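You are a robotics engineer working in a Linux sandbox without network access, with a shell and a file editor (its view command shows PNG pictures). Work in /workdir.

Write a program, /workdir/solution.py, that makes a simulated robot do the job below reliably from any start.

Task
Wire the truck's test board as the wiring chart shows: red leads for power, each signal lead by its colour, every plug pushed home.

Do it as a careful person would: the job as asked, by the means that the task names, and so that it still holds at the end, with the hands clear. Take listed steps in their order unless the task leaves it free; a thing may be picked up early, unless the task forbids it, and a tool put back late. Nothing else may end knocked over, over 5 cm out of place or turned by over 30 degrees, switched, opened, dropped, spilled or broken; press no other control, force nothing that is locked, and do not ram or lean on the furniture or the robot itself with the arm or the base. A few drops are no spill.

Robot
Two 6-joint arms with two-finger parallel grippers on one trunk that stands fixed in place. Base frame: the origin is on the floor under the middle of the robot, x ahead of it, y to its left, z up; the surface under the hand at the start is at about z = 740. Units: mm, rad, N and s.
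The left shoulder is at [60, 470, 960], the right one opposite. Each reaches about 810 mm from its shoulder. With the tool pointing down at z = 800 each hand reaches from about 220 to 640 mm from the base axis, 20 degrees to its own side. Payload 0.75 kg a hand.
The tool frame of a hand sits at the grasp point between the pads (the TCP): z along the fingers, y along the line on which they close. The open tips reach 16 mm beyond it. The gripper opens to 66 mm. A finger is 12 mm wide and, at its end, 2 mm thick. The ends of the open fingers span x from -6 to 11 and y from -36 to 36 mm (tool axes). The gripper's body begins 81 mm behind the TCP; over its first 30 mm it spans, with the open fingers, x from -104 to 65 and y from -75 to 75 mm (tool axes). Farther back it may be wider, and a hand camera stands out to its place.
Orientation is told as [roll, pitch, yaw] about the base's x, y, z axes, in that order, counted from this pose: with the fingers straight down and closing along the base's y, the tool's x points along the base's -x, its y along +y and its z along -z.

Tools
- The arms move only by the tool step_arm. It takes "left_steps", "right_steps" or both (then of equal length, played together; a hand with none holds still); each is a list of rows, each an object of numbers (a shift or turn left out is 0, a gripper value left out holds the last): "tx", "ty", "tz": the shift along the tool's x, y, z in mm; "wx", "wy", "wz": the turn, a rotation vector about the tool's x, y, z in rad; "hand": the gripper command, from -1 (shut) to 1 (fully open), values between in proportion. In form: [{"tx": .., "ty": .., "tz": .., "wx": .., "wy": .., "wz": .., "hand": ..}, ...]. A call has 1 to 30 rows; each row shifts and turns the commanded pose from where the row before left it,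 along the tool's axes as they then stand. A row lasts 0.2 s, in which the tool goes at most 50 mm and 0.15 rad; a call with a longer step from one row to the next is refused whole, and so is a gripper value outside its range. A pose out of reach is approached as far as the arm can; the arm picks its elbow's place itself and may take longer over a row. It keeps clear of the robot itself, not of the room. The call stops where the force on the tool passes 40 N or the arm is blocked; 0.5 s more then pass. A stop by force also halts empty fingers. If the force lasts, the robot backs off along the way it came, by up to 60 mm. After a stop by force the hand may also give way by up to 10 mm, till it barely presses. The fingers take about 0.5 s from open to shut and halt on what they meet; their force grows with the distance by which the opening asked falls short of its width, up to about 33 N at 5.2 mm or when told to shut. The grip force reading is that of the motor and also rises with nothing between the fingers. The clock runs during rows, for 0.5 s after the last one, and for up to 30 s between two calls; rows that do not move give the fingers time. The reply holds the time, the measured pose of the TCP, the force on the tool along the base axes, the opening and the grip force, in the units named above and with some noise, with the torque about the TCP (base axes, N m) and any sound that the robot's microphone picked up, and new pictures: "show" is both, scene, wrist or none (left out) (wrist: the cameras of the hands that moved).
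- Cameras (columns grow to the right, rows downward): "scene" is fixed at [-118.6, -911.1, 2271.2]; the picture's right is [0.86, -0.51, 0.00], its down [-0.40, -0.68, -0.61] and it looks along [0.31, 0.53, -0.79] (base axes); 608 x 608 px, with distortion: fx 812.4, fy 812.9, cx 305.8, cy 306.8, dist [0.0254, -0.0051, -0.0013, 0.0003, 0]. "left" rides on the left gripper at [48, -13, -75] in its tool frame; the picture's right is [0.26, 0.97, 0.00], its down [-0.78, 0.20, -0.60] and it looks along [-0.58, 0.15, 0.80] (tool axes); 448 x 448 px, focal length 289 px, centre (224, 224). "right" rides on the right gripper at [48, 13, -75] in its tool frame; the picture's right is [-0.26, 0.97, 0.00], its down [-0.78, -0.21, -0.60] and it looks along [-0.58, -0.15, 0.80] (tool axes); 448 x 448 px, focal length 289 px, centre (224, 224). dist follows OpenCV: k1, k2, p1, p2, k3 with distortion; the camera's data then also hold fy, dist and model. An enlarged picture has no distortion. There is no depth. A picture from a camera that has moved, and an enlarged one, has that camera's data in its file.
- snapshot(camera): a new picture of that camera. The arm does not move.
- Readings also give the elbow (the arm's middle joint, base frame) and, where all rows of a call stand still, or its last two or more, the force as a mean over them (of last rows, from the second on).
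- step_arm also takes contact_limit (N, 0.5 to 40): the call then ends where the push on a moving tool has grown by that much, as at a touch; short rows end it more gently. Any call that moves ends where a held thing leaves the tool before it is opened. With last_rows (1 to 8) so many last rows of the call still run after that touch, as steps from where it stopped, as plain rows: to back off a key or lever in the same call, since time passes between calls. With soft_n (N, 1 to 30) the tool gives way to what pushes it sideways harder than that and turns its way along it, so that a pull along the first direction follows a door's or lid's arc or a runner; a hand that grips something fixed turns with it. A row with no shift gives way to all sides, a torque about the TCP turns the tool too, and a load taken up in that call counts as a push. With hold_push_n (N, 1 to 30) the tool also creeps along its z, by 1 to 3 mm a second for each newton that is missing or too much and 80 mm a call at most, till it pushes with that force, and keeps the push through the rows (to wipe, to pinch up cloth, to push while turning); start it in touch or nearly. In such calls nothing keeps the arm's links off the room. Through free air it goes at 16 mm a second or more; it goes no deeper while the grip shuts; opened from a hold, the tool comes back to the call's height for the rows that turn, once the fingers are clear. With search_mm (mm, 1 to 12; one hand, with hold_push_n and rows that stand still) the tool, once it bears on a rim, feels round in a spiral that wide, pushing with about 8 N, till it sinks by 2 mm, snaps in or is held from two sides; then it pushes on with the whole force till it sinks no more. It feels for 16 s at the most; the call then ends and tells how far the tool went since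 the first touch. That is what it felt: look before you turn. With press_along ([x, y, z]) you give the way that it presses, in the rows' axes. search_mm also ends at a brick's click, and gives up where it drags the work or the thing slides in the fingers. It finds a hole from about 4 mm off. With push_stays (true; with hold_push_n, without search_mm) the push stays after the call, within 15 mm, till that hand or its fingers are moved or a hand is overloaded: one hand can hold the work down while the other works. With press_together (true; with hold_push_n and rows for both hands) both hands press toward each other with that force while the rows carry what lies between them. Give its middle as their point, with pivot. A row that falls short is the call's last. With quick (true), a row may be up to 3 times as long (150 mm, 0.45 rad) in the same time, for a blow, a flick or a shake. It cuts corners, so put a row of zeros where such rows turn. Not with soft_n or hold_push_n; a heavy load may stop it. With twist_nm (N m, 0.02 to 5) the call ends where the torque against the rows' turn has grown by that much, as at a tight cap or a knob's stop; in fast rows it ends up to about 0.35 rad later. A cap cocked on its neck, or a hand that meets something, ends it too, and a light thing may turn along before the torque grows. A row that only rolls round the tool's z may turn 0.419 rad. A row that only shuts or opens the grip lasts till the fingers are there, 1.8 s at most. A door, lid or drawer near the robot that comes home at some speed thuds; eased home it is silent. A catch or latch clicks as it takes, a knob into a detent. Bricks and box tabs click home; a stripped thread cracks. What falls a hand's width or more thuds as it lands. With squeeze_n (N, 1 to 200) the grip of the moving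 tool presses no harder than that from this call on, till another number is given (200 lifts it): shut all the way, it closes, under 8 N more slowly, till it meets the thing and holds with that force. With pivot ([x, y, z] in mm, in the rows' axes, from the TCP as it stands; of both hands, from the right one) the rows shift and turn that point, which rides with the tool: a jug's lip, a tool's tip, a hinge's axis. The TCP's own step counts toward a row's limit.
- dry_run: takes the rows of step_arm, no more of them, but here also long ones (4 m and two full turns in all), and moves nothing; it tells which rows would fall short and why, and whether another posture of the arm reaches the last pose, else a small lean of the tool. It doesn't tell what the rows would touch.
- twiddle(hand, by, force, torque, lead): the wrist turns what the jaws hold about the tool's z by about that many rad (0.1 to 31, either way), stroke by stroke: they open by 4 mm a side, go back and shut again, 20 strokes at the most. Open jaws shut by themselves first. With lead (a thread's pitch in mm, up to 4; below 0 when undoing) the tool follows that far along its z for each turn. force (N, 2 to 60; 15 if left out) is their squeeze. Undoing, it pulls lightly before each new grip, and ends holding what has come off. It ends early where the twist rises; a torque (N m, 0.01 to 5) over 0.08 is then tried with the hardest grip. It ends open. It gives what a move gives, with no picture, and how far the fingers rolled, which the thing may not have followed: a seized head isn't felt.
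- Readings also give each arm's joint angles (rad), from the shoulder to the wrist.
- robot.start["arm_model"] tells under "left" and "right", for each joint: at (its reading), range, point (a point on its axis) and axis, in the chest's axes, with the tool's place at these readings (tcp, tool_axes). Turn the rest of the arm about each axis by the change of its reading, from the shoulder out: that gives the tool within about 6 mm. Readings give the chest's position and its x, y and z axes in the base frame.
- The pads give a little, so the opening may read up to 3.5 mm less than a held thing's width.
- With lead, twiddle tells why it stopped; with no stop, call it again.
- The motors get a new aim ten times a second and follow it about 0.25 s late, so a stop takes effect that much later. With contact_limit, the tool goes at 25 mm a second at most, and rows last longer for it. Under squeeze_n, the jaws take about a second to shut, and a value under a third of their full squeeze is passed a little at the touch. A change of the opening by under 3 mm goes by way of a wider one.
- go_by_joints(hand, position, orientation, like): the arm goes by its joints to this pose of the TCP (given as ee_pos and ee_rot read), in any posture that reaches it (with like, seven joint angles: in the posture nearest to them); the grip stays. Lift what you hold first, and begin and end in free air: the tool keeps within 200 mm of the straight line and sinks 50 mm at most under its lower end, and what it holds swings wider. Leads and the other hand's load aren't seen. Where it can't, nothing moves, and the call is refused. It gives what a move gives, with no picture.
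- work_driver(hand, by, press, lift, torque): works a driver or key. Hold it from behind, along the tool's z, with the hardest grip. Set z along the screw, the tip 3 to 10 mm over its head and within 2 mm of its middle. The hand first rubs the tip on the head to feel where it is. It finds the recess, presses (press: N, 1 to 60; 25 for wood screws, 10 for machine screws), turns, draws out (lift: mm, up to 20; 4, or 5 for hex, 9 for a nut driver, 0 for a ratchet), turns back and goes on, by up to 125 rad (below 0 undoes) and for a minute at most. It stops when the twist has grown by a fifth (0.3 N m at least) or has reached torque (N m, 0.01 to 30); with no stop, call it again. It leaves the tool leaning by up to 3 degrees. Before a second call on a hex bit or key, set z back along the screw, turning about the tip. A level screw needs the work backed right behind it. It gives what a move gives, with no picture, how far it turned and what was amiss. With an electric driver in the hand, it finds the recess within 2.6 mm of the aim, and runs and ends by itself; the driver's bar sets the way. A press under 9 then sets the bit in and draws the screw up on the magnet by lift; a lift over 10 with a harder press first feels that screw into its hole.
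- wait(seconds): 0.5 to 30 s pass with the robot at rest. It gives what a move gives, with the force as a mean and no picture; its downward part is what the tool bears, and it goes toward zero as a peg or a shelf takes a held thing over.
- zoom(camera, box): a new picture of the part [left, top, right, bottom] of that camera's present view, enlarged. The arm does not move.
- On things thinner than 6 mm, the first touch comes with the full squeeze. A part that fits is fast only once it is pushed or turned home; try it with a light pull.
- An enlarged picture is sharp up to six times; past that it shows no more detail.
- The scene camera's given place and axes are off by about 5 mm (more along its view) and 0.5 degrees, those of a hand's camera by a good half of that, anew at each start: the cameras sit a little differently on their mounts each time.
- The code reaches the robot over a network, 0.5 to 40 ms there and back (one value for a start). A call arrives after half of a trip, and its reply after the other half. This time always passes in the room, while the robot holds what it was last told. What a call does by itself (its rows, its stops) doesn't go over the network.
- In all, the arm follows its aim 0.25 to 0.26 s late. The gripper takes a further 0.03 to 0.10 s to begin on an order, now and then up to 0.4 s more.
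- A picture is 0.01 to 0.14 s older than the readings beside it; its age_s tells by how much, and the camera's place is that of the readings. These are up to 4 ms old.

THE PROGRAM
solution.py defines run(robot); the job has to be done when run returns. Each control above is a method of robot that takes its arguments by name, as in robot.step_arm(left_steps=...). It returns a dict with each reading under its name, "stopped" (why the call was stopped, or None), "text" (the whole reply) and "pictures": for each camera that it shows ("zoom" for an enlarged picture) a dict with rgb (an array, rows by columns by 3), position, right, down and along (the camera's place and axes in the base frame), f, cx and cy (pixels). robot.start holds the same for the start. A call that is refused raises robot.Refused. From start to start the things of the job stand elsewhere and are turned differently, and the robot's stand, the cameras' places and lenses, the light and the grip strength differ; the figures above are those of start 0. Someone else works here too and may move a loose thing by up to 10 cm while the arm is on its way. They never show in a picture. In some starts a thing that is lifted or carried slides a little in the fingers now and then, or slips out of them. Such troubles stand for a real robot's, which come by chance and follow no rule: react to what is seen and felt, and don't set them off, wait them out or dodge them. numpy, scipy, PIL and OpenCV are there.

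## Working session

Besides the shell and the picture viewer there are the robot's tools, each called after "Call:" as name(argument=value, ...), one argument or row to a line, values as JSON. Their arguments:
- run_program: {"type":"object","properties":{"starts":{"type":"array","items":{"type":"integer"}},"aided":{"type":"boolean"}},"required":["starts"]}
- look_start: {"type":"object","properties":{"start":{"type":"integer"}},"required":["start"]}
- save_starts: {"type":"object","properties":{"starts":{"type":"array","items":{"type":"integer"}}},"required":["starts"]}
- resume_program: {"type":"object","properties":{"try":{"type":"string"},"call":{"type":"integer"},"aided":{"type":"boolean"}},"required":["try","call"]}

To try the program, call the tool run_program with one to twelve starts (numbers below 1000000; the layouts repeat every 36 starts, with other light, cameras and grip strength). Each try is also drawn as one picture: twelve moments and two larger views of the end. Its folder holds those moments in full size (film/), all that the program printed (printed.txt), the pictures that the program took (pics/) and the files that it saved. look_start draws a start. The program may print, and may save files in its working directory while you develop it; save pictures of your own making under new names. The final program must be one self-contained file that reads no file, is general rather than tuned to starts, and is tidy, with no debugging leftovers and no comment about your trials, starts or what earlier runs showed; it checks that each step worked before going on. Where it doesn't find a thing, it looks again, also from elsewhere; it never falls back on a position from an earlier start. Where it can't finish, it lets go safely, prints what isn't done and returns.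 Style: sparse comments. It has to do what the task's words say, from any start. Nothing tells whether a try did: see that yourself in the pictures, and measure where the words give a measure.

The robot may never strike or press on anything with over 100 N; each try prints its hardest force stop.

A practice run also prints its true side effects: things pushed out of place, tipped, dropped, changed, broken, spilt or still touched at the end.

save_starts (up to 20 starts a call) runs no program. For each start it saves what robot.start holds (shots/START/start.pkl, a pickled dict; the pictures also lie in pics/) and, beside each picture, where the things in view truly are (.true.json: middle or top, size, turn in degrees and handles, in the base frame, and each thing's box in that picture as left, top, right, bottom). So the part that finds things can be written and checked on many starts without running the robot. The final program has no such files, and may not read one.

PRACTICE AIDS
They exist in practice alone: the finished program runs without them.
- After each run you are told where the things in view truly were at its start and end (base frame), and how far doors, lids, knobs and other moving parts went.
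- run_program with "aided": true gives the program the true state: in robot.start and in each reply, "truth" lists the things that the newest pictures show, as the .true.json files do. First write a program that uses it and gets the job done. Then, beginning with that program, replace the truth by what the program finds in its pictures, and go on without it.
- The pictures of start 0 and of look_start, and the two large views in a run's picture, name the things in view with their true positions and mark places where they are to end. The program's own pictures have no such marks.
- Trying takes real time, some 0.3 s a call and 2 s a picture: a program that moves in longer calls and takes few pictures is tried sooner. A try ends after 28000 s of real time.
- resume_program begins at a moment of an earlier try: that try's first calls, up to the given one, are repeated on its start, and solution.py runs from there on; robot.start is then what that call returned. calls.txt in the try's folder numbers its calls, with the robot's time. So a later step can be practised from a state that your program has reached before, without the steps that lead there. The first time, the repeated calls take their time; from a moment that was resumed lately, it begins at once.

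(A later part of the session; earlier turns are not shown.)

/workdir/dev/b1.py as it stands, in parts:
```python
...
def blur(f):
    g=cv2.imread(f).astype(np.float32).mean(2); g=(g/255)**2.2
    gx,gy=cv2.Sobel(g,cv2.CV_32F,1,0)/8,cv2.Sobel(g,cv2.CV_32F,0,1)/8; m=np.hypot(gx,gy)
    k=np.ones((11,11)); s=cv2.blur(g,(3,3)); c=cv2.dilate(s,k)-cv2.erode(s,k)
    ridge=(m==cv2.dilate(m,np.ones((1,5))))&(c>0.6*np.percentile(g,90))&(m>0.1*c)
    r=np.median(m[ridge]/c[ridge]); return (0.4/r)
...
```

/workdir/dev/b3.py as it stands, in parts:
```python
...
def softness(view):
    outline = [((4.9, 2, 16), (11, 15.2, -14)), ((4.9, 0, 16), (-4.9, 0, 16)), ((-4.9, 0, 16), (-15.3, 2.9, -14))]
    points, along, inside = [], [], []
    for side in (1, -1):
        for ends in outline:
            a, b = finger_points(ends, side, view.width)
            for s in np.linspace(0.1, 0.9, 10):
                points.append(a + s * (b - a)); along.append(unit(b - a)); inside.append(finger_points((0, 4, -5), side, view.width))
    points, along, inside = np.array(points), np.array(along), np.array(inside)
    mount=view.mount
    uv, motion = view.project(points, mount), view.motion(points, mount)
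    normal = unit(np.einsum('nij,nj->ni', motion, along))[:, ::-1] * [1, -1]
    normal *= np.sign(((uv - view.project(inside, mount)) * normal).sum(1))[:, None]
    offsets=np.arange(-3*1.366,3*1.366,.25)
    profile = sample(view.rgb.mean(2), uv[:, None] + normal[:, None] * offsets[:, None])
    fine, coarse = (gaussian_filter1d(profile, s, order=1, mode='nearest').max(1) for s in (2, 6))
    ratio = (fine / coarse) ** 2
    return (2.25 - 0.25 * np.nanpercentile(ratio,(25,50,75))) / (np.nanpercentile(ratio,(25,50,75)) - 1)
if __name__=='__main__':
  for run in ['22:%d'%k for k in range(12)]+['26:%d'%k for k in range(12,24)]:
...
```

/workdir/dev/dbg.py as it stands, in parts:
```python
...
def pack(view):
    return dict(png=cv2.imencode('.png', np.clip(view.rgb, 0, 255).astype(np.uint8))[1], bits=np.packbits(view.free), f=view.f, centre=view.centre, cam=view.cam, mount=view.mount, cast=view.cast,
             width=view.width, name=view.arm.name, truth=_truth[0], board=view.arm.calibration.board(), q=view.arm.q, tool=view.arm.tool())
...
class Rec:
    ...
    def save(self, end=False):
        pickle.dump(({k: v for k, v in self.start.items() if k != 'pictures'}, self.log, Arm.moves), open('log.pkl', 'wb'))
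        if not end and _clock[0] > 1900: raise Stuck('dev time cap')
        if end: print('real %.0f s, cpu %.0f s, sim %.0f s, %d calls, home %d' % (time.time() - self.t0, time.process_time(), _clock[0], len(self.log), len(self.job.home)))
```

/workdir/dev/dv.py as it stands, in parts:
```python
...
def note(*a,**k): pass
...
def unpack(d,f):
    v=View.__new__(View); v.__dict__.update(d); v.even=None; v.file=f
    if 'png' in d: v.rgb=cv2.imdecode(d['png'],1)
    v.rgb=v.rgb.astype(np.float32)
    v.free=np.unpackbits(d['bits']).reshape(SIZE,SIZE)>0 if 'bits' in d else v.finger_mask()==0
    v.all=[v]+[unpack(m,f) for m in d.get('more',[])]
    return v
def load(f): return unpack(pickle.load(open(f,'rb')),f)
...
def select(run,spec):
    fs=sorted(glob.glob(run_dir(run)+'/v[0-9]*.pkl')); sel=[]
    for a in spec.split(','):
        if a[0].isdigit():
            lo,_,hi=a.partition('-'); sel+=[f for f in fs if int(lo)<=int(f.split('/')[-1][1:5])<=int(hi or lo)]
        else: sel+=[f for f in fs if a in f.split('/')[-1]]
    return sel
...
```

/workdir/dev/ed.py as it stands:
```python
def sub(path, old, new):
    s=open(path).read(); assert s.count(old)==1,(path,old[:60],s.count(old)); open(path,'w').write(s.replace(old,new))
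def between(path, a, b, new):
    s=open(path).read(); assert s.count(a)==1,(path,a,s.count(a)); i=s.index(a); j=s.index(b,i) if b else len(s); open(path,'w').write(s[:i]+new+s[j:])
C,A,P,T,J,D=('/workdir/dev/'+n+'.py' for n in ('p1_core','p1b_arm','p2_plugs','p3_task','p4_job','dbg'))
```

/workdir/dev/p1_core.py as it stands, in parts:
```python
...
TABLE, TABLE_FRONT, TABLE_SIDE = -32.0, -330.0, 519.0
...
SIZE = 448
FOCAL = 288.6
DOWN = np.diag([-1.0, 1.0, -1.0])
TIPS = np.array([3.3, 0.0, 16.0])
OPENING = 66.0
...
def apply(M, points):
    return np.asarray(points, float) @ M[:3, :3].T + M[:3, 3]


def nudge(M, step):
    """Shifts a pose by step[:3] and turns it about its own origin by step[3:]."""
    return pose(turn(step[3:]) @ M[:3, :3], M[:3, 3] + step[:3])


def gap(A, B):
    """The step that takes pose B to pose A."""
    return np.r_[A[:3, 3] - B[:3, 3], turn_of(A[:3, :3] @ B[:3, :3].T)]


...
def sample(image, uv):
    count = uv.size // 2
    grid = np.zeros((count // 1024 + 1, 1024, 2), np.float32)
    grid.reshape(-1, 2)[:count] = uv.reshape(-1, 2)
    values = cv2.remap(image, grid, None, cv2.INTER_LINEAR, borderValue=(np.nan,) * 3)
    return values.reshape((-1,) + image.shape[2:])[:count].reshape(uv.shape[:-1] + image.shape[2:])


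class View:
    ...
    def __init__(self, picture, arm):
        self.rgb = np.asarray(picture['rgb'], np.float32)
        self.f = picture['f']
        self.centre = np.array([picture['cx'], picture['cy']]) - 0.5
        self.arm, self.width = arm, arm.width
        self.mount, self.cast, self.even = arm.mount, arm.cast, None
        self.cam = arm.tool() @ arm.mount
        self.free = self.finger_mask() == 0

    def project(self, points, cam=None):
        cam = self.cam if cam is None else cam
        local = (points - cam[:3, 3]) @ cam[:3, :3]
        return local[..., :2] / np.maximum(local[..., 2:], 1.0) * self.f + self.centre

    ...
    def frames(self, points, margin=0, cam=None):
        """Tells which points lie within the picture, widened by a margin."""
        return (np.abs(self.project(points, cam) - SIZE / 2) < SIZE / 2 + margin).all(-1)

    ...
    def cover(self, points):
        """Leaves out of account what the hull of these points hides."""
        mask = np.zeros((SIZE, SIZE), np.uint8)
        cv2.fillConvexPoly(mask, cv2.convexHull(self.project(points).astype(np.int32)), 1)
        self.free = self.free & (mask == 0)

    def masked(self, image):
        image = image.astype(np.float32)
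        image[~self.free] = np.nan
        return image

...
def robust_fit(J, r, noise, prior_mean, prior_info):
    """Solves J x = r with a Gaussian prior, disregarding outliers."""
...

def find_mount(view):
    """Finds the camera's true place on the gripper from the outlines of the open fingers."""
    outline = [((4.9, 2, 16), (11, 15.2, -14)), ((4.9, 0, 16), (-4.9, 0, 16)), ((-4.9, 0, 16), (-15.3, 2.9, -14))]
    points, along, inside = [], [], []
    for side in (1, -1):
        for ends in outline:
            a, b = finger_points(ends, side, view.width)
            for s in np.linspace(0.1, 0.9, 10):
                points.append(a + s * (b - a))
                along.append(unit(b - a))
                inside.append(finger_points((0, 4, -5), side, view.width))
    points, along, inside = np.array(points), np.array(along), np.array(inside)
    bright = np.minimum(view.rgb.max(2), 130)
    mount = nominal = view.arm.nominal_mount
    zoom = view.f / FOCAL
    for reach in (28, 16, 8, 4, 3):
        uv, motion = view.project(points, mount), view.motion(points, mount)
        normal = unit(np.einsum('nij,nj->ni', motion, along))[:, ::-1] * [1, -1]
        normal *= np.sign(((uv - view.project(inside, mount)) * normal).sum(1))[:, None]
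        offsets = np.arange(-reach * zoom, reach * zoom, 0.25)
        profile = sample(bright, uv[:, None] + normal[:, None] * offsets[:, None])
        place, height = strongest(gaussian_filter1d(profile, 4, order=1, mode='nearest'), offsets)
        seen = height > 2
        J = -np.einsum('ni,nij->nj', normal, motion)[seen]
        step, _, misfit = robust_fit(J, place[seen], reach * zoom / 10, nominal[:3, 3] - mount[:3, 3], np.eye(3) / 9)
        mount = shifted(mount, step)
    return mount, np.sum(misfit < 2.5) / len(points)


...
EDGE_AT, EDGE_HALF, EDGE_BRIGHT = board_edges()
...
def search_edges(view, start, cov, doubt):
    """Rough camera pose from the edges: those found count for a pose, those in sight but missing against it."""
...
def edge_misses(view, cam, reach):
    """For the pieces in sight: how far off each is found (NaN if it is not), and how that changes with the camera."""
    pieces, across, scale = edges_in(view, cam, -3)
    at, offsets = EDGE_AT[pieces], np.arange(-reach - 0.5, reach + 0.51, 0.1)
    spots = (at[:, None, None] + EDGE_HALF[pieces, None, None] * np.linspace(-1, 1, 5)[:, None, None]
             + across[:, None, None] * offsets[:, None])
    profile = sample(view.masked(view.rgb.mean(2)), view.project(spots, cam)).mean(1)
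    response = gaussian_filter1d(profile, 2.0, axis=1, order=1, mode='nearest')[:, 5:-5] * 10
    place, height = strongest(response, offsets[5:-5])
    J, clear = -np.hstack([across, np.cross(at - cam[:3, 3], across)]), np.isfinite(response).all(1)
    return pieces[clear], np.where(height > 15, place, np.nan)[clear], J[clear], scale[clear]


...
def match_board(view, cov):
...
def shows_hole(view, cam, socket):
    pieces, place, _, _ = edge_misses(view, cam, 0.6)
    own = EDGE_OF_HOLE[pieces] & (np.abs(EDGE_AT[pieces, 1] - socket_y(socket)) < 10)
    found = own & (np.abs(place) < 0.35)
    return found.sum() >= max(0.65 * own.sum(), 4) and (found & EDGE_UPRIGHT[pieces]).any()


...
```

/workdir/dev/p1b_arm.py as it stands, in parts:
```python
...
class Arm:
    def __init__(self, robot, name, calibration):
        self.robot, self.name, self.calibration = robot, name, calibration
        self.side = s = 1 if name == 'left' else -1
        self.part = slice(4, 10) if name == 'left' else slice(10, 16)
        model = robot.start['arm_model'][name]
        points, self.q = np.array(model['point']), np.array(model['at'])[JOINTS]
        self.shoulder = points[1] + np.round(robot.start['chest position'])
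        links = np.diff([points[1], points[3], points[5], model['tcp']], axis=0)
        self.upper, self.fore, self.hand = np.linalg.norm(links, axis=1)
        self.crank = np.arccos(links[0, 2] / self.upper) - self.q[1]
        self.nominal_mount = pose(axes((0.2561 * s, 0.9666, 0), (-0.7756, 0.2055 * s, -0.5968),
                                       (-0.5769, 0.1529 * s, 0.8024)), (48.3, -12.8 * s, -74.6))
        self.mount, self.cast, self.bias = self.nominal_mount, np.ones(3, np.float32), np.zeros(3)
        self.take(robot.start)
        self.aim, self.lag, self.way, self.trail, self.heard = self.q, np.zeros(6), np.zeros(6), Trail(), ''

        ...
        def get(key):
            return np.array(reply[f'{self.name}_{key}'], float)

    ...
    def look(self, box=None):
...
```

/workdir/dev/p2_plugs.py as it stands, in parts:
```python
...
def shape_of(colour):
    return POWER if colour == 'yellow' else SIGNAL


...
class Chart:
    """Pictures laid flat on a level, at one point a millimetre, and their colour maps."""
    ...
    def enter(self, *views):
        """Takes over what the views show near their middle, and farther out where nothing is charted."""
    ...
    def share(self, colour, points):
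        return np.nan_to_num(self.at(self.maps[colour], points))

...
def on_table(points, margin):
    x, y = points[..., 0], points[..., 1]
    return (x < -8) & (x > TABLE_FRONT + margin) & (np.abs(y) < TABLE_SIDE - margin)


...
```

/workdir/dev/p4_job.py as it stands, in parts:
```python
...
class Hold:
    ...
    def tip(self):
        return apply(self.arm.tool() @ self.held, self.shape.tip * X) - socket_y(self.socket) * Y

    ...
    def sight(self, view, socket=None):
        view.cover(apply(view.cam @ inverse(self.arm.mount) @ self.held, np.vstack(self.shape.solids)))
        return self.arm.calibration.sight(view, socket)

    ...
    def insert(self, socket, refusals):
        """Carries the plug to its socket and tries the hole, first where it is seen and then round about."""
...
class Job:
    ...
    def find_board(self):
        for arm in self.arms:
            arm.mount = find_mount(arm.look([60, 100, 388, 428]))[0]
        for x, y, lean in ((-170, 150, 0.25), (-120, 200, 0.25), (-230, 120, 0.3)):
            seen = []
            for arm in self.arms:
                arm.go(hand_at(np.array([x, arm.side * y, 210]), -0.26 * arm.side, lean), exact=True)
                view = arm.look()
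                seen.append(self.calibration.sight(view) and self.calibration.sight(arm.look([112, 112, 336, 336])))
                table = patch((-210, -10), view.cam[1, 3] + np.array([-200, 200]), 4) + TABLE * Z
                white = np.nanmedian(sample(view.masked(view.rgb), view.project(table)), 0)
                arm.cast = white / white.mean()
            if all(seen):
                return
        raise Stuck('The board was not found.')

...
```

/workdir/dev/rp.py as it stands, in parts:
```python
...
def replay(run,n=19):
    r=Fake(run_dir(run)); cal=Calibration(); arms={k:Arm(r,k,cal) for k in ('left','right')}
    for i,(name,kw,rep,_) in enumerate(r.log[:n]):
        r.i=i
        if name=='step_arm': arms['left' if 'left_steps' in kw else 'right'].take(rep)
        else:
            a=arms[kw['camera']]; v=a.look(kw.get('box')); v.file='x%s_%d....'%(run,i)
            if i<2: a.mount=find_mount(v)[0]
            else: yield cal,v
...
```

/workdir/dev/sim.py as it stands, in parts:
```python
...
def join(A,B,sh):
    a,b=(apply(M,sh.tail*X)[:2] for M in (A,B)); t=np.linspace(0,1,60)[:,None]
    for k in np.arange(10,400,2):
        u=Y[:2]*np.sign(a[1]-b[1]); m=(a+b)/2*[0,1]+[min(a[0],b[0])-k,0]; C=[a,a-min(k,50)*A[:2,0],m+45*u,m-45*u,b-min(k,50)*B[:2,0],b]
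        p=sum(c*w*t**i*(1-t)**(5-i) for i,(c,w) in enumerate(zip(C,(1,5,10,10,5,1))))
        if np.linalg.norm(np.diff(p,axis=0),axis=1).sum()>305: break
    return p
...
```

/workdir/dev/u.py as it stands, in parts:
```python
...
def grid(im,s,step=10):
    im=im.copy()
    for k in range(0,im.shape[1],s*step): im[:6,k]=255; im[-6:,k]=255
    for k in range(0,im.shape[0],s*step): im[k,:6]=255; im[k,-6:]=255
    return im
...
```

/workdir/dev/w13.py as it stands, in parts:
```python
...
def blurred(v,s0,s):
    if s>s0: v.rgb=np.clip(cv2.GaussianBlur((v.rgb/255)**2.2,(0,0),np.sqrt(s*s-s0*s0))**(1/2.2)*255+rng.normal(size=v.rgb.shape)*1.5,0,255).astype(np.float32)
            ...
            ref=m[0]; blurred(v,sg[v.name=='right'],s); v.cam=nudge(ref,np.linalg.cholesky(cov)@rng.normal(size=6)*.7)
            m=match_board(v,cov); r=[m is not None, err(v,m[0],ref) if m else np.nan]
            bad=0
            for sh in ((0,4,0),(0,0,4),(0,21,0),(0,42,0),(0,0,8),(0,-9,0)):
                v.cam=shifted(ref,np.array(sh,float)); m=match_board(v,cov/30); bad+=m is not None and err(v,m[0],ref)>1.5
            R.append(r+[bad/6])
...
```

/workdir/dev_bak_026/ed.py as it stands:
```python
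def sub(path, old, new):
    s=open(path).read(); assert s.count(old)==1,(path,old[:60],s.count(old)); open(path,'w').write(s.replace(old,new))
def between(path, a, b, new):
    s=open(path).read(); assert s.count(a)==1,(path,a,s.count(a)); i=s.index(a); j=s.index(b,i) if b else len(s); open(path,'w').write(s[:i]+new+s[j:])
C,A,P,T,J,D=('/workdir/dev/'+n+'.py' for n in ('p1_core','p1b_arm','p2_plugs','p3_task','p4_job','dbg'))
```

```bash
cd /workdir/dev; sed -i 's/v.cam=shifted(ref,np.array(sh,float)); m=match_board(v,cov\/30)/v.cam=shifted(ref,np.array(sh,float)); m=match_board(v,cov\/30) if v.frames(EDGE_AT).sum()>11 else None/; s/m=match_board(v,cov); r=/m=match_board(v,cov) if v.frames(EDGE_AT).sum()>11 else None; r=/' b4.py
cat > b5.py <<'E'
"""real blurry views"""
from b4 import *
def one(a):
    f,amount,gam=a; out=[]
    for v in load(f).all:
        if v.frames(EDGE_AT).sum()<12: continue
        x=(v.rgb/255)**np.float32(gam); v.rgb=255*np.maximum(x-np.float32(amount)*cv2.Laplacian(x,-1),0)**np.float32(1/gam)
        m=match_board(v,cov); g=v.share.split(','); out.append([m is not None]+[eval(s.split('/')[0]+'/max(1,%s)'%s.split('/')[1]) for s in g])
    return out
if __name__=='__main__':
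  run,name=sys.argv[1].split('/')
  for tag in sys.argv[2].split(','):
    fs=[f for f in select(run,tag) if load(f).name==name][:20]
    for var in sys.argv[3:]:
        with mp.Pool(2) as p: R=np.array(sum(p.map(one,[(f,*map(float,var.split(','))) for f in fs]),[]),float)
        print(tag,var,len(R),R.mean(0),flush=True)
E
time python3 b5.py 26:21/left survey,hover,cable,seats 0,1 0.3,1 0.45,1 0.3,2.2 0.45,2.2; python3 b5.py 26:21/right survey,hover 0,1;  GAM=2.2 python3 b4.py survey 1,9,0 1,0.3,0
```

```text
survey 0,1 40 [0.23 0.61 0.46]
survey 0.3,1 40 [0.3  0.62 0.47]
survey 0.45,1 40 [0.33 0.63 0.48]
survey 0.3,2.2 40 [0.23 0.62 0.47]
survey 0.45,2.2 40 [0.17 0.57 0.46]
hover 0,1 12 [0.58 0.64 0.54]
hover 0.3,1 12 [0.67 0.66 0.56]
hover 0.45,1 12 [0.67 0.67 0.55]
hover 0.3,2.2 12 [0.5  0.67 0.56]
hover 0.45,2.2 12 [0.5  0.6  0.54]
cable 0,1 2 [0.5  0.84 0.65]
cable 0.3,1 2 [0.5  0.78 0.55]
cable 0.45,1 2 [0.5  0.81 0.55]
cable 0.3,2.2 2 [0.5  0.84 0.65]
cable 0.45,2.2 2 [0.5  0.76 0.55]
seats 0,1 6 [1.   0.84 0.9 ]
seats 0.3,1 6 [1.   0.85 0.94]
seats 0.45,1 6 [1.   0.84 0.94]
seats 0.3,2.2 6 [1.   0.86 0.96]
seats 0.45,2.2 6 [1.   0.77 0.89]
survey 0,1 40 [1.   0.88 0.95]
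hover 0,1 12 [0.92 0.9  0.91]
survey 1,9,0 n 54 ok 0.02 err [1.17 1.17 1.17] cam [5.1 5.1] false 0.000
survey 1,0.3,0 n 54 ok 0.00 err [nan nan nan] cam [nan nan] false 0.000
real	0m19.859s
user	0m32.997s
sys	0m2.082s
numpy/lib/_nanfunctions_impl.py:1406: RuntimeWarning: All-NaN slice encountered
  return _nanquantile_unchecked(
```

```bash
cd /workdir/dev; cat > b6.py <<'E'
from b4 import *
def fit2(view,cam,cov):
    bias=0
    for reach in (1.5,1.2,1.0,1.0):
        pieces, place, J, scale = edge_misses(view, cam, reach)
        good=np.isfinite(place); noise=np.hypot(.1,.25/scale[good])*reach/.8
        JJ=np.c_[J,1/scale][good]; P=np.zeros((7,7)); P[:6,:6]=np.linalg.inv(cov); P[6,6]=1
        step,info,mis=robust_fit(JJ,place[good],noise,np.r_[gap(view.cam,cam),0],P); cam=nudge(cam,step[:6])
    res=(place[good]-JJ@step)*scale[good]
    return step[6],good.mean(),1.48*np.median(abs(res)),np.median(scale)
for spec in sys.argv[1].split(','):
  run,name=spec.split('/')
  for tag in sys.argv[2].split(','):
    vs=[v for f in select(run,tag)[:40] for v in load(f).all if v.name==name and v.frames(EDGE_AT).sum()>20][:14]
    raw=[v.rgb for v in vs]; st=[search_edges(v,v.cam,cov,3)[0] for v in vs]
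    for gam in (1,1.6,2.2):
        R=[]
        for v,r,c in zip(vs,raw,st):
            v.rgb=(r/200)**np.float32(gam)*200; R.append(fit2(v,c,cov))
        print(spec,tag,gam,len(R),np.median(R,0))
E
python3 b6.py 26:21/left,26:21/right,22:5/left,26:15/right survey,hover
```

```text
26:21/left survey 1 14 [-0.34  0.91  0.29  0.95]
26:21/left survey 1.6 14 [-0.17  0.97  0.3   0.95]
26:21/left survey 2.2 14 [-0.06  0.98  0.28  0.95]
26:21/left hover 1 12 [-0.34   nan   nan   nan]
26:21/left hover 1.6 12 [-0.15   nan   nan   nan]
26:21/left hover 2.2 12 [-0.02   nan   nan   nan]
26:21/right survey 1 14 [-0.07  1.    0.29  0.93]
26:21/right survey 1.6 14 [-0.02  1.    0.3   0.93]
26:21/right survey 2.2 14 [0.   1.   0.3  0.93]
26:21/right hover 1 12 [-0.03   nan   nan   nan]
26:21/right hover 1.6 12 [0.02  nan  nan  nan]
26:21/right hover 2.2 12 [0.06  nan  nan  nan]
22:5/left survey 1 14 [-0.2   0.98  0.29  0.95]
22:5/left survey 1.6 14 [-0.08  1.    0.28  0.95]
22:5/left survey 2.2 14 [-0.02  1.    0.29  0.95]
22:5/left hover 1 13 [-0.18   nan   nan   nan]
22:5/left hover 1.6 13 [-0.07   nan   nan   nan]
22:5/left hover 2.2 13 [ 0. nan nan nan]
26:15/right survey 1 14 [-0.28  0.99  0.28  0.94]
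26:15/right survey 1.6 14 [-0.11  1.    0.28  0.94]
26:15/right survey 2.2 14 [-0.04  1.    0.29  0.94]
26:15/right hover 1 10 [-0.23   nan   nan   nan]
26:15/right hover 1.6 10 [-0.09   nan   nan   nan]
26:15/right hover 2.2 10 [-0. nan nan nan]/workdir/dev/b6.py:10: RuntimeWarning: Mean of empty slice.
  return step[6],good.mean(),1.48*np.median(abs(res)),np.median(scale)
numpy/_core/_methods.py:144: RuntimeWarning: invalid value encountered in scalar divide
  ret = ret.dtype.type(ret / rcount)
numpy/_core/fromnumeric.py:3860: RuntimeWarning: Mean of empty slice.
  return _methods._mean(a, axis=axis, dtype=dtype,
```

```bash
cd /workdir/dev; cat > b7.py <<'E'
from b4 import *
def sharp(v,a):
    x=(v.rgb/255)**np.float32(2.2); v.rgb=255*np.maximum(x-np.float32(a)*cv2.Laplacian(x,-1),1e-3)**np.float32(1/2.2); v.even=None
COL={'yellow':(255,255,0),'red':(255,0,0),'orange':(255,140,0),'green':(0,255,0),'blue':(0,90,255),'purple':(200,0,255),'black':(255,255,255)}
ims=[]
fs=[f for f in select('26:21','survey') if load(f).name=='left']
f=min(fs[:4],key=lambda f:abs(load(f).cam[1,3]-120))
g=min([f for f in select('26:21','survey') if load(f).name=='right'][:2],key=lambda f:load(f).cam[1,3])
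for f,a in ((g,0),(g,.15),(g,.3)) if len(sys.argv)>1 else ((f,0),(f,.2),(f,.35)):
    v=load(f)
    for w in v.all: sharp(w,a)
    ch=Chart((-150,v.cam[1,3]),(170,230),TABLE+5).enter(*v.all)
    m=sum(ch.maps[k][...,None]*np.array(c) for k,c in COL.items())
    ims.append(np.vstack([np.clip(np.nan_to_num(ch.even)*215,0,255)[::-1,::-1],np.clip(m,0,255)[::-1,::-1]]).astype(np.uint8))
save('m',np.hstack(ims))
E
python3 b7.py
```

```text
(no output)
```

View /workdir/out/m.png

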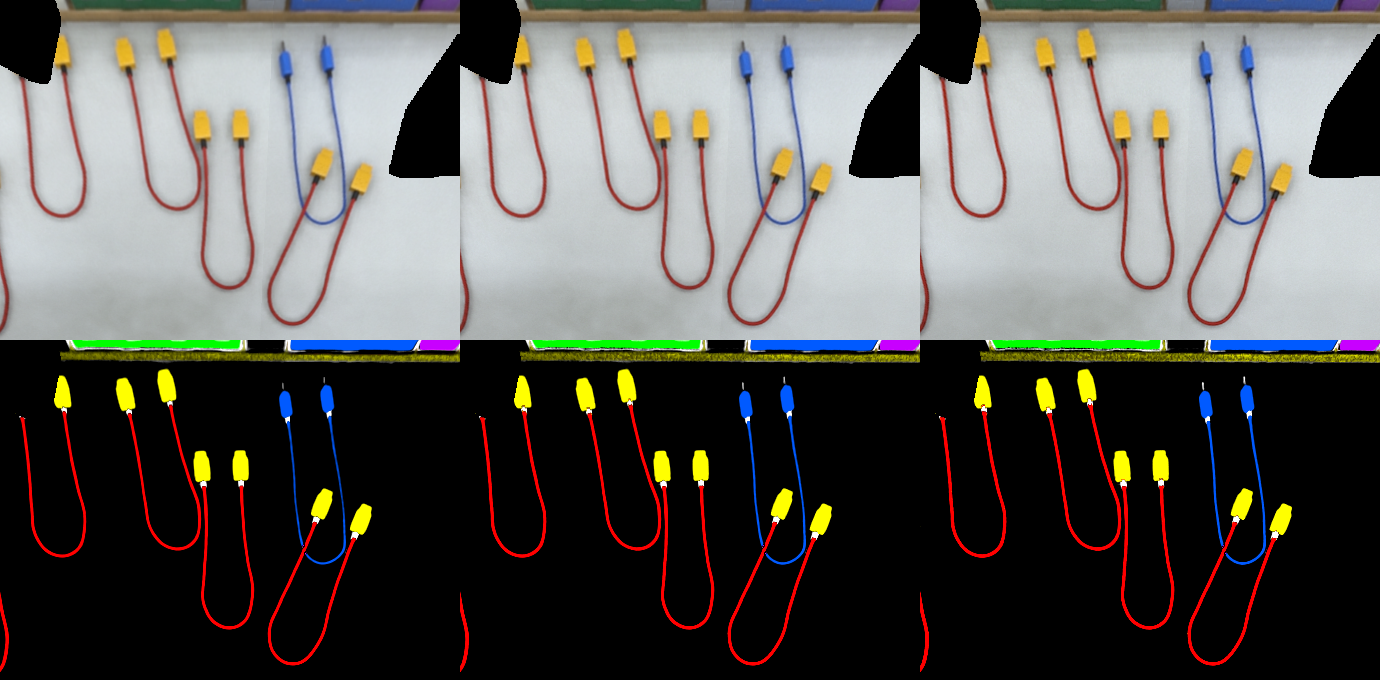

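```bash
cd /workdir/dev; cat > b8.py <<'E'
from b4 import *
rng=np.random.default_rng(0)
def sharp(v,a):
    x=(v.rgb/255)**np.float32(2.2); v.rgb=255*np.maximum(x-np.float32(a)*cv2.Laplacian(x,-1),0.3*x)**np.float32(1/2.2); v.even=None
R=collections.defaultdict(list)
for run,sg in VAR.items():
    for f in select(run,'survey')[:4]:
        v=load(f); v0=sg[v.name=='right']; raw=[w.rgb for w in v.all]
        ch=Chart((-170,v.cam[1,3]),(160,220),TABLE+5).enter(*v.all)
        ridge={}
        for c in ch.maps:
            m=cv2.GaussianBlur(ch.maps[c],(0,0),1.0); thick=cv2.dilate(np.uint8(cv2.blur(ch.maps[c],(7,7))>.7),np.ones((15,15)))>0
            ridge[c]=(m>.5)&(m==cv2.dilate(m,np.ones((1,3))))&~thick&on_table(ch.grid,12)&(ch.grid[...,0]<-20)
            if ridge[c].sum()>100: R[c,'ref',0].append(m[ridge[c]].mean())
        for v1 in (.6,1.0):
          for a in (0,.5,.75):
            for w,r in zip(v.all,raw): w.rgb=r; blurred(w,v0,v1,9,rng,gam=2.2,noise=2.5); sharp(w,a*(v1-.25))
            ch=Chart((-170,v.cam[1,3]),(160,220),TABLE+5).enter(*v.all)
            for c in ch.maps:
                if ridge[c].sum()>100: R[c,v1,a].append(cv2.GaussianBlur(ch.maps[c],(0,0),1.0)[ridge[c]].mean())
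for c in ch.maps:
    print(c,' | '.join('%s %s: %.2f %.2f'%(k[1],k[2],np.mean(R[k]),np.min(R[k])) for k in R if k[0]==c))
E
python3 b8.py
```

```text
yellow 
red ref 0: 0.91 0.88 | 0.6 0: 0.87 0.85 | 0.6 0.5: 0.89 0.86 | 0.6 0.75: 0.89 0.87 | 1.0 0: 0.83 0.79 | 1.0 0.5: 0.85 0.82 | 1.0 0.75: 0.85 0.83
orange ref 0: 0.85 0.80 | 0.6 0: 0.76 0.69 | 0.6 0.5: 0.78 0.74 | 0.6 0.75: 0.78 0.75 | 1.0 0: 0.69 0.56 | 1.0 0.5: 0.72 0.68 | 1.0 0.75: 0.69 0.64
green ref 0: 0.78 0.74 | 0.6 0: 0.59 0.53 | 0.6 0.5: 0.68 0.65 | 0.6 0.75: 0.70 0.66 | 1.0 0: 0.43 0.33 | 1.0 0.5: 0.62 0.57 | 1.0 0.75: 0.63 0.59
blue ref 0: 0.81 0.75 | 0.6 0: 0.70 0.66 | 0.6 0.5: 0.76 0.73 | 0.6 0.75: 0.78 0.75 | 1.0 0: 0.57 0.51 | 1.0 0.5: 0.72 0.69 | 1.0 0.75: 0.73 0.71
purple ref 0: 0.77 0.75 | 0.6 0: 0.59 0.52 | 0.6 0.5: 0.67 0.64 | 0.6 0.75: 0.70 0.65 | 1.0 0: 0.44 0.32 | 1.0 0.5: 0.61 0.55 | 1.0 0.75: 0.59 0.51
black ref 0: 0.80 0.76 | 0.6 0: 0.67 0.55 | 0.6 0.5: 0.71 0.64 | 0.6 0.75: 0.73 0.67 | 1.0 0: 0.55 0.32 | 1.0 0.5: 0.66 0.57 | 1.0 0.75: 0.68 0.60
```

```bash
cd /workdir/dev; cat > /tmp/e.py <<'E'
import sys; sys.path.insert(0,'/workdir/dev')
from ed import *
sub(C,"FOCAL = 288.6\n","FOCAL = 288.6\nGAMMA = 2.2\n")
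sub(C,"""        self.rgb = np.asarray(picture['rgb'], np.float32)
""","""        self.develop(picture['rgb'], arm.blur)
""")
sub(C,"""    def project(self, points, cam=None):""","""    def develop(self, rgb, blur):
        \"\"\"Undoes the blur of the lens, which acts on the light itself and not on the picture's values.\"\"\"
        self.raw, self.blur = rgb, blur  #D
        light = (np.float32(rgb) / 255) ** GAMMA
        light = np.maximum(light - np.float32(blur / 2) * cv2.Laplacian(light, -1), 0.3 * light)
        self.rgb, self.light = 255 * light ** (1 / GAMMA), light.mean(2)

    def project(self, points, cam=None):""")
sub(C,'''def find_mount(view):
    """Finds the camera's true place on the gripper from the outlines of the open fingers."""''','''def study_fingers(view):
    """Finds the camera's true place on the gripper and its blur from the outlines of the open fingers."""''')
sub(C,"""    return mount, np.sum(misfit < 2.5) / len(points)
""","""    profile = sample(view.rgb.mean(2), uv[:, None] + normal[:, None] * offsets[:, None])
    fine, coarse = (gaussian_filter1d(profile, width, order=1, mode='nearest').max(1) for width in (2, 6))
    ratio = np.nanmedian(fine / np.maximum(coarse, 0.1)) ** 2
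    return mount, np.clip(2 / (ratio - 1) - 0.5, 0, 0.8)
""")
sub(C,"""    profile = sample(view.masked(view.rgb.mean(2)), view.project(spots, cam)).mean(1)
    response = gaussian_filter1d(profile, 2.0, axis=1, order=1, mode='nearest')[:, 5:-5] * 10
""","""    profile = sample(view.masked(view.light), view.project(spots, cam)).mean(1)
    gain = 2550 / GAMMA * (profile.mean(1, keepdims=True) + 1e-4) ** (1 / GAMMA - 1)
    response = gain * gaussian_filter1d(profile, 2.0, axis=1, order=1, mode='nearest')[:, 5:-5]
""")
sub(A,"""        self.mount, self.cast, self.bias = self.nominal_mount, np.ones(3, np.float32), np.zeros(3)""","""        self.mount, self.blur, self.cast, self.bias = self.nominal_mount, 0.0, np.ones(3, np.float32), np.zeros(3)""")
sub(J,"arm.mount = find_mount(arm.look([60, 100, 388, 428]))[0]","arm.mount, arm.blur = study_fingers(arm.look([60, 100, 388, 428]))\n            note('blur %.2f' % arm.blur)  #D")
sub(D,"png=cv2.imencode('.png', np.clip(view.rgb, 0, 255).astype(np.uint8))[1],","png=cv2.imencode('.png', np.uint8(view.raw))[1], blur=view.blur,")
sub('/workdir/dev/dv.py',"    v.rgb=v.rgb.astype(np.float32)\n","    v.develop(v.rgb,d.get('blur',0.))\n")
sub('/workdir/dev/rp.py',"a.mount=find_mount(v)[0]","a.mount,a.blur=study_fingers(v)")
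between('/workdir/dev/b4.py',"    if v1>v0:","    v.even=None","""    raw=v.raw
    if v1>v0: raw=np.clip(cv2.GaussianBlur((raw/255)**2.2,(0,0),np.sqrt(v1-v0))**(1/2.2)*255+rng.normal(size=raw.shape)*noise,0,255)
    v.develop(raw,max(max(v1,v0)-target,0))
""")
between('/workdir/dev/b5.py',"        x=(v.rgb","        m=match","        v.develop(v.raw,amount)\n")
E
python3 /tmp/e.py; rm -f ../out/refs_*; python3 b5.py 26:21/left survey,hover,cable,seats 0,1 0.35,1 0.7,1;  python3 b5.py 26:21/right survey,hover 0,1; python3 b4.py survey,hover,cable,seats 0,9,1 1,9,0 1,0.25,1 2>&1 | grep -v Warn
```

```text
survey 0,1 40 [0.85 0.77 0.75]
survey 0.35,1 40 [0.88 0.81 0.79]
survey 0.7,1 40 [0.85 0.82 0.8 ]
hover 0,1 12 [0.75 0.79 0.67]
hover 0.35,1 12 [0.75 0.83 0.67]
hover 0.7,1 12 [0.75 0.83 0.68]
cable 0,1 2 [0.5 1.  1. ]
cable 0.35,1 2 [0.5 1.  1. ]
cable 0.7,1 2 [0.5 1.  1. ]
seats 0,1 6 [1. 1. 1.]
seats 0.35,1 6 [1. 1. 1.]
seats 0.7,1 6 [1. 1. 1.]
survey 0,1 40 [1.   0.88 0.94]
hover 0,1 12 [0.92 0.91 0.91]
survey 0,9,1 n 54 ok 1.00 err [0.05 0.1  0.22] cam [1.16 2.01] false 0.000
survey 1,9,0 n 54 ok 1.00 err [0.11 0.18 0.32] cam [1.15 1.85] false 0.000
survey 1,0.25,1 n 54 ok 1.00 err [0.09 0.14 0.27] cam [1.16 1.9 ] false 0.000
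hover 0,9,1 n 42 ok 1.00 err [0.11 0.3  1.06] cam [0.86 1.41] false 0.100
hover 1,9,0 n 42 ok 0.93 err [0.13 0.41 1.2 ] cam [1.04 1.66] false 0.000
hover 1,0.25,1 n 42 ok 1.00 err [0.14 0.52 1.17] cam [0.98 1.69] false 0.048
cable 0,9,1 n 8 ok 1.00 err [0.29 0.67 0.72] cam [1.45 2.69] false 0.125
cable 1,9,0 n 8 ok 0.88 err [0.24 0.74 0.75] cam [1.42 2.34] false 0.000
cable 1,0.25,1 n 8 ok 1.00 err [0.2  0.67 0.68] cam [1.38 2.25] false 0.050
seats 0,9,1 n 39 ok 1.00 err [0.01 0.02 0.04] cam [1.14 1.82] false 0.000
seats 1,9,0 n 39 ok 1.00 err [0.03 0.04 0.05] cam [2.13 3.2 ] false 0.000
seats 1,0.25,1 n 39 ok 1.00 err [0.02 0.04 0.05] cam [1.99 3.11] false 0.000
```

```bash
cd /workdir/dev; cat > b9.py <<'E'
from dv import *
import rp
for run in sys.argv[1:]:
    o=[]
    for k,(cal,v) in enumerate(rp.replay(run,12)):
        ok=cal.sight(v); o.append('%s%d b%.2f %s %s'%(v.arm.name[0],v.f,v.blur,'ok' if ok else 'FAIL',getattr(v,'share','')))
    print(run,' | '.join(o))
E
python3 b9.py 26:12 26:20 26:22 26:23 26:21 22:3; python3 n.py 26:21 | cut -c1-1500 | head -30
```

```text
26:12 l288 b0.02 ok 108/119,45/47 | l577 b0.02 ok 192/192,44/44 | r288 b0.63 ok 166/189,34/37 | l288 b0.02 ok 167/178,41/43 | l577 b0.02 ok 158/159,51/52 | r288 b0.63 ok 174/193,40/44
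26:20 l288 b0.04 ok 119/130,49/49 | l577 b0.04 ok 189/189,40/40 | r288 b0.62 ok 188/199,43/45 | l288 b0.04 ok 173/185,40/40 | l577 b0.04 ok 153/153,47/47 | r288 b0.62 ok 242/248,61/62
26:22 l288 b0.53 ok 106/122,42/48 | r288 b0.61 ok 102/113,40/43 | l288 b0.53 ok 130/144,37/39 | r288 b0.61 ok 89/93,31/32 | l288 b0.53 ok 106/129,46/52
26:23 l288 b0.11 ok 117/129,46/48 | l577 b0.11 ok 182/182,40/40 | r288 b0.62 ok 192/210,39/47 | l288 b0.11 ok 194/207,49/51 | l577 b0.11 ok 158/159,51/52 | r288 b0.62 ok 182/206,37/44
26:21 l288 b0.69 ok 126/165,38/48 | r288 b0.00 ok 144/155,52/52 | r577 b0.00 ok 157/158,32/32 | l288 b0.69 ok 167/183,42/44 | l577 b0.69 ok 157/158,46/47 | r288 b0.00 ok 238/254,56/60
22:3 l288 b0.19 ok 121/147,46/49 | l577 b0.19 ok 162/166,31/31 | r288 b0.14 ok 216/244,55/57 | r577 b0.14 ok 167/167,38/38 | r529 b0.14 ok 173/187,37/40 | r529 b0.14 ok 62/68,19/20
== 026_start21
39 v5 yel3 | 81 v12 yel0 | 117 v19 S:yel* | 158 v23 yel2 | 193 v30 yel4 --0 !BAD GRIP 0.0x2 | 218 v36 yel4 | 256 v43 S:yel* | 295 v47 S:gre | 334 v51 bla10 | 370 v58 bla13 ok2 | 423 v67 S:yel* | 460 v70 yel1 --0 !BAD GRIP 0.0x2 | 484 v76 yel1 --0 !GONE | 496 v79 yel1 --0 !GONE | 509 v82 S:yel | 549 v86 yel1 | 587 v93 yel5 | 624 v100 S:yel | 656 v103 S:yel | 689 v106 S:blu | 735 v110 yel6 | 771 v117 yel8 | 811 v124 yel7 | 849 v131 yel9 | 895 v138 S:ora | 934 v141 blu14 | 966 v148 blu17 | 998 v155 S:gre* -- !BAD PINCH 0.0 | 1020 v159 S:gre* -- !BAD PINCH 0.0 | 1043 v163 S:gre* -- !FORCE !BAD PINCH 8.4 | 1063 v167 S:gre* -- !BAD PINCH 0.0 | 1086 v171 S:ora | 1117 v174 S:pur | 1149 v178 ora19 | 1183 v185 ora16 | 1218 v192 S:pur* -- !BAD PINCH 0.0 | 1236 v195 S:pur* -- !BAD PINCH 0.0 | 1255 v198 pur11 | 1292 v205 pur12 | 1329 v212 S:gre* | 1364 v216 S:gre* -- !BAD PINCH 0.0 | 1382 v219 gre18 --0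 !NOHOLEx9 !HEARD pop !FORCE | 1512 v242 gre18 | 1547 v248 EMPTY 17 | 1547 v248 CREPT 18 True | 1550 v249 CREPT 14 True | 1558 v251 pus14 --1 | 1578 v253 pus18 --1 !FORCE | 1612 v260 gre15 !NOHOLEx3 | 1660 v269 blu17 --6 !NOHOLEx9 | 1797 v294 blu17 !NOHOLE | 1854 v305 pus18 --1
```

```bash
cd /workdir/dev; cat > b10.py <<'E'
"""hole seen in the facing views"""
from b4 import *
def one(a):
    f,blur,v0,v1=a; v=load(f); rng=np.random.default_rng(0)
    if v1: blurred(v,v0,v1,.25,rng)
    else: v.develop(v.raw,blur)
    col,M=v.plugs[0]; tip=apply(M,shape_of(col).tip*X)
    if abs(tip[0]+12)>5 or abs(tip[2])>12: return None
    k=round(9.5-tip[1]/42); v.cover(apply(M,np.vstack(shape_of(col).solids)))
    m=match_board(v,np.diag(np.r_[[1.]*3,[.006]*3]**2))
    if not m: return k,0,0,f
    return k,1,shows_hole(v,m[0],k),f
if __name__=='__main__':
  for run,name,blur,v0,v1 in (('26:21','left',.69,0,0),('26:21','right',0,0,0),('22:5','left',.41,0,0),('22:5','right',.1,0,0),('22:8','right',.27,0,0),('26:17','left',0,.1,0),('26:17','left',0,.1,1),('26:17','right',0,.1,0),('26:17','right',0,.1,1),('26:13','right',0,.1,0),('26:13','right',0,.1,1)):
    fs=[f for f in select(run,'held') if load(f).name==name]
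    with mp.Pool(2) as p: R=[r for r in p.map(one,[(f,blur,v0,v1) for f in fs]) if r]
    print(run,name,v1,' '.join('%d%s'%(r[0],'' if r[2] else '?(%s)'%r[3].split('/')[-1][2:5] if r[1] else '!') for r in R))
E
python3 b10.py
```

```text
26:21 left 0 3 0 2 4 1 5 6 8 7 9
26:21 right 0 10 13 13 14 17 19 16! 11 12 18?(223) 18?(224) 18?(225) 18 18 18 18?(235) 18?(237) 18?(238) 18?(239) 18 15! 15! 15?(266) 17?(273) 17 17 17! 17! 17?(280) 17?(282) 17 17?(285) 17! 17 17?(289) 17?(290) 17 17?(298)
22:5 left 0 8 0 3 0 9 7 8 4 2
22:5 right 0 13! 13! 13! 16! 16! 16! 19! 19! 19! 19! 19! 19! 17! 17! 17! 17! 17! 17! 17! 17! 17! 17! 17! 17! 17! 17! 17! 17! 17! 17! 14! 14! 14! 14! 14! 18! 18! 18! 15! 15! 15! 15! 15! 15! 15! 15! 15! 15! 15! 15! 15! 15! 15! 15! 15! 15! 15! 15! 15! 15! 15! 15! 15! 15! 12! 12! 12! 12! 12! 12! 11! 11! 11!
22:8 right 0 16! 16 19 19 9 15 18?(194) 18 18! 18! 18! 18 18 18 18 18 17! 17?(229) 17 14?(237) 14?(238) 14 10?(246) 10! 10 13?(255) 13?(256) 13 11 12
26:17 left 0 8 8 6 7 9 4 2 0 3 5 1 1
26:17 left 1 8 8 6 7 9 4 2 0 3 5 1 1
26:17 right 0 17 14 16 19 12 11 10 13 15 18
26:17 right 1 17 14 16 19 12 11 10 13 15 18
26:13 right 0 7 7 9 11 12 18 15 13 10 19 16 14 17 8 8 8 8 8 8 8 8! 8! 8
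26:13 right 1 7 7 9 11 12 18 15 13 10 19 16 14 17 8 8 8 8 8 8 8 8! 8! 8
```

```bash
cd /workdir/dev; python3 dv.py 26:21 223-227,235,266,273,280,285,289,298; python3 n.py 26:21 1382 1470 full | cut -c1-150 | head -70
```

```text
== 026_start21
1382 v217 sight 529.0 0.0 9.5 149/163,34/34 chi 0.7
1382 v217 sight 529.0 0.0 0.8 105/123,28/28 chi 4.0
1382 v218 survey -242 2
1382 v219 leads gre(-134,-216|43|1.5/0,1.5/3)
1382 v219 goal green 18 12.0 [] trouble 11.3
1382 v219 PLAN green 18 [-116 -204] 30 deg cost 0.6 right lean 10 [0 0 0] twist 0.0
1387 v219 sight 288.0 0.0 3.5 35/35,8/8 chi 0.6
1387 v220 hover [-117.5 -205.6 -27.5] [10.3 9.3 28.3]
1389 v221 close 0.82 [-118 -205.8 -26.4] [5.6 6.4 28.5]
1391 v221 down [1 1 2.1] [0.1 0 0.7]
1393 v222 held 0.67 [-0.3 0.2 15.7] [-2.2 0.2 1.8] [-0.1 5.2 0.7] 10.6
1398 v222 sight 288.0 0.0 2.2 13/13,4/4 chi 0.5
1398 v223 held 0.65 [-0.4 0.3 16.1] [-0.1 0.1 0.4] [-1.7 -2.2 -0.5] 10.6
1398 v223 sight failed 680.0 13/13,4/4 nohole
1398 v223 NOHOLE
1401 v223 sight 288.0 0.0 0.9 14/14,4/4 chi 0.2
1401 v224 held 0.67 [0.4 0.5 15 ] [0.7 0.2 -1.1] [-2.1 -0.1 0.5] 10.6
1401 v224 sight failed 680.0 16/16,6/6 nohole
1401 v224 NOHOLE
1404 v224 sight 288.0 0.0 0.5 14/14,4/4 chi 0.4
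1404 v225 held 0.58 [1.1 0.7 14 ] [0.7 0.3 -1 ] [-1.5 0.1 -0.4] 10.6
1404 v225 sight failed 680.0 14/14,4/4 nohole
1404 v225 NOHOLE
1404 v225 front [-15.6 18.6 -1.6] crowd 0.0
1408 v225 pre [-8.5 17.8 -2.3]
1411 v225 pre [-7.8 15.4 -0.2]
1414 v225 pre [-6.3 12.5 -1.2]
1418 v227 held 0.59 [0.7 0.8 14.6] [-0.4 0 0.6] [-7.9 -1.7 1.6] 10.6
1418 v227 sight 680.0 0.0 1.2 17/18,2/3 chi 0.5
1418 v227 front [-12 13.8 1.3] crowd 0.0
1421 v227 pre [-6.9 13.7 -0.3]
1424 v227 pre [-6 12.7 -1.1]
1427 v227 pre [-5.3 11.3 0.1]
1431 v229 held 0.67 [0.2 0.8 15.3] [-0.5 0 0.7] [-5.1 -0.9 1 ] 10.6
1431 v229 sight 680.0 0.0 1.4 15/15,4/4 chi 0.5
1431 v229 front [-10.9 11.6 0.9] crowd 0.0
1434 v229 pre [-6.2 10.4 -0.5]
1438 v229 pre [-5.3 9.5 0.5]
1440 v229 pre [-4.6 8.8 -0.7]
1444 v231 held 0.65 [0.6 0.7 15 ] [0.4 -0.1 -0.3] [8.4 -0.4 -1.9] 10.6
1444 v231 sight 680.0 0.0 1.4 14/15,3/4 chi 0.4
1444 v231 front [-11.9 9.5 1.3] crowd 0.0
1448 v231 pre [-6.8 11.5 -0.2]
1450 v231 pre [-4.9 8.4 -0.8]
1453 v231 pre [-3.2 6.5 -0.1]
1458 v233 held 0.70 [0.4 0.5 15.3] [-0.2 -0.2 0.3] [4.9 0.6 -0.3] 10.6
1458 v233 sight failed 680.0 6/6,4/4 nohole
1458 v233 NOHOLE
1461 v233 sight 288.0 0.0 1.4 12/12,6/6 chi 0.4
1461 v234 held 0.73 [0.5 0.3 15.3] [0.1 -0.2 -0 ] [4.4 -0.1 0.1] 10.6
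1461 v234 sight failed 680.0 6/6,4/4 nohole
1461 v234 NOHOLE
1464 v234 sight 288.0 0.0 0.5 12/12,8/8 chi 0.3
1464 v235 held 0.68 [0.8 0.4 14.6] [0.3 0.1 -0.7] [0.4 2.2 0.2] 10.6
1464 v235 sight failed 680.0 5/5,4/4 nohole
1464 v235 NOHOLE
1464 v235 front [-7.6 -16.1 -1.9] crowd 0.0
1468 v235 pre [0.8 -16.5 0.1]
```

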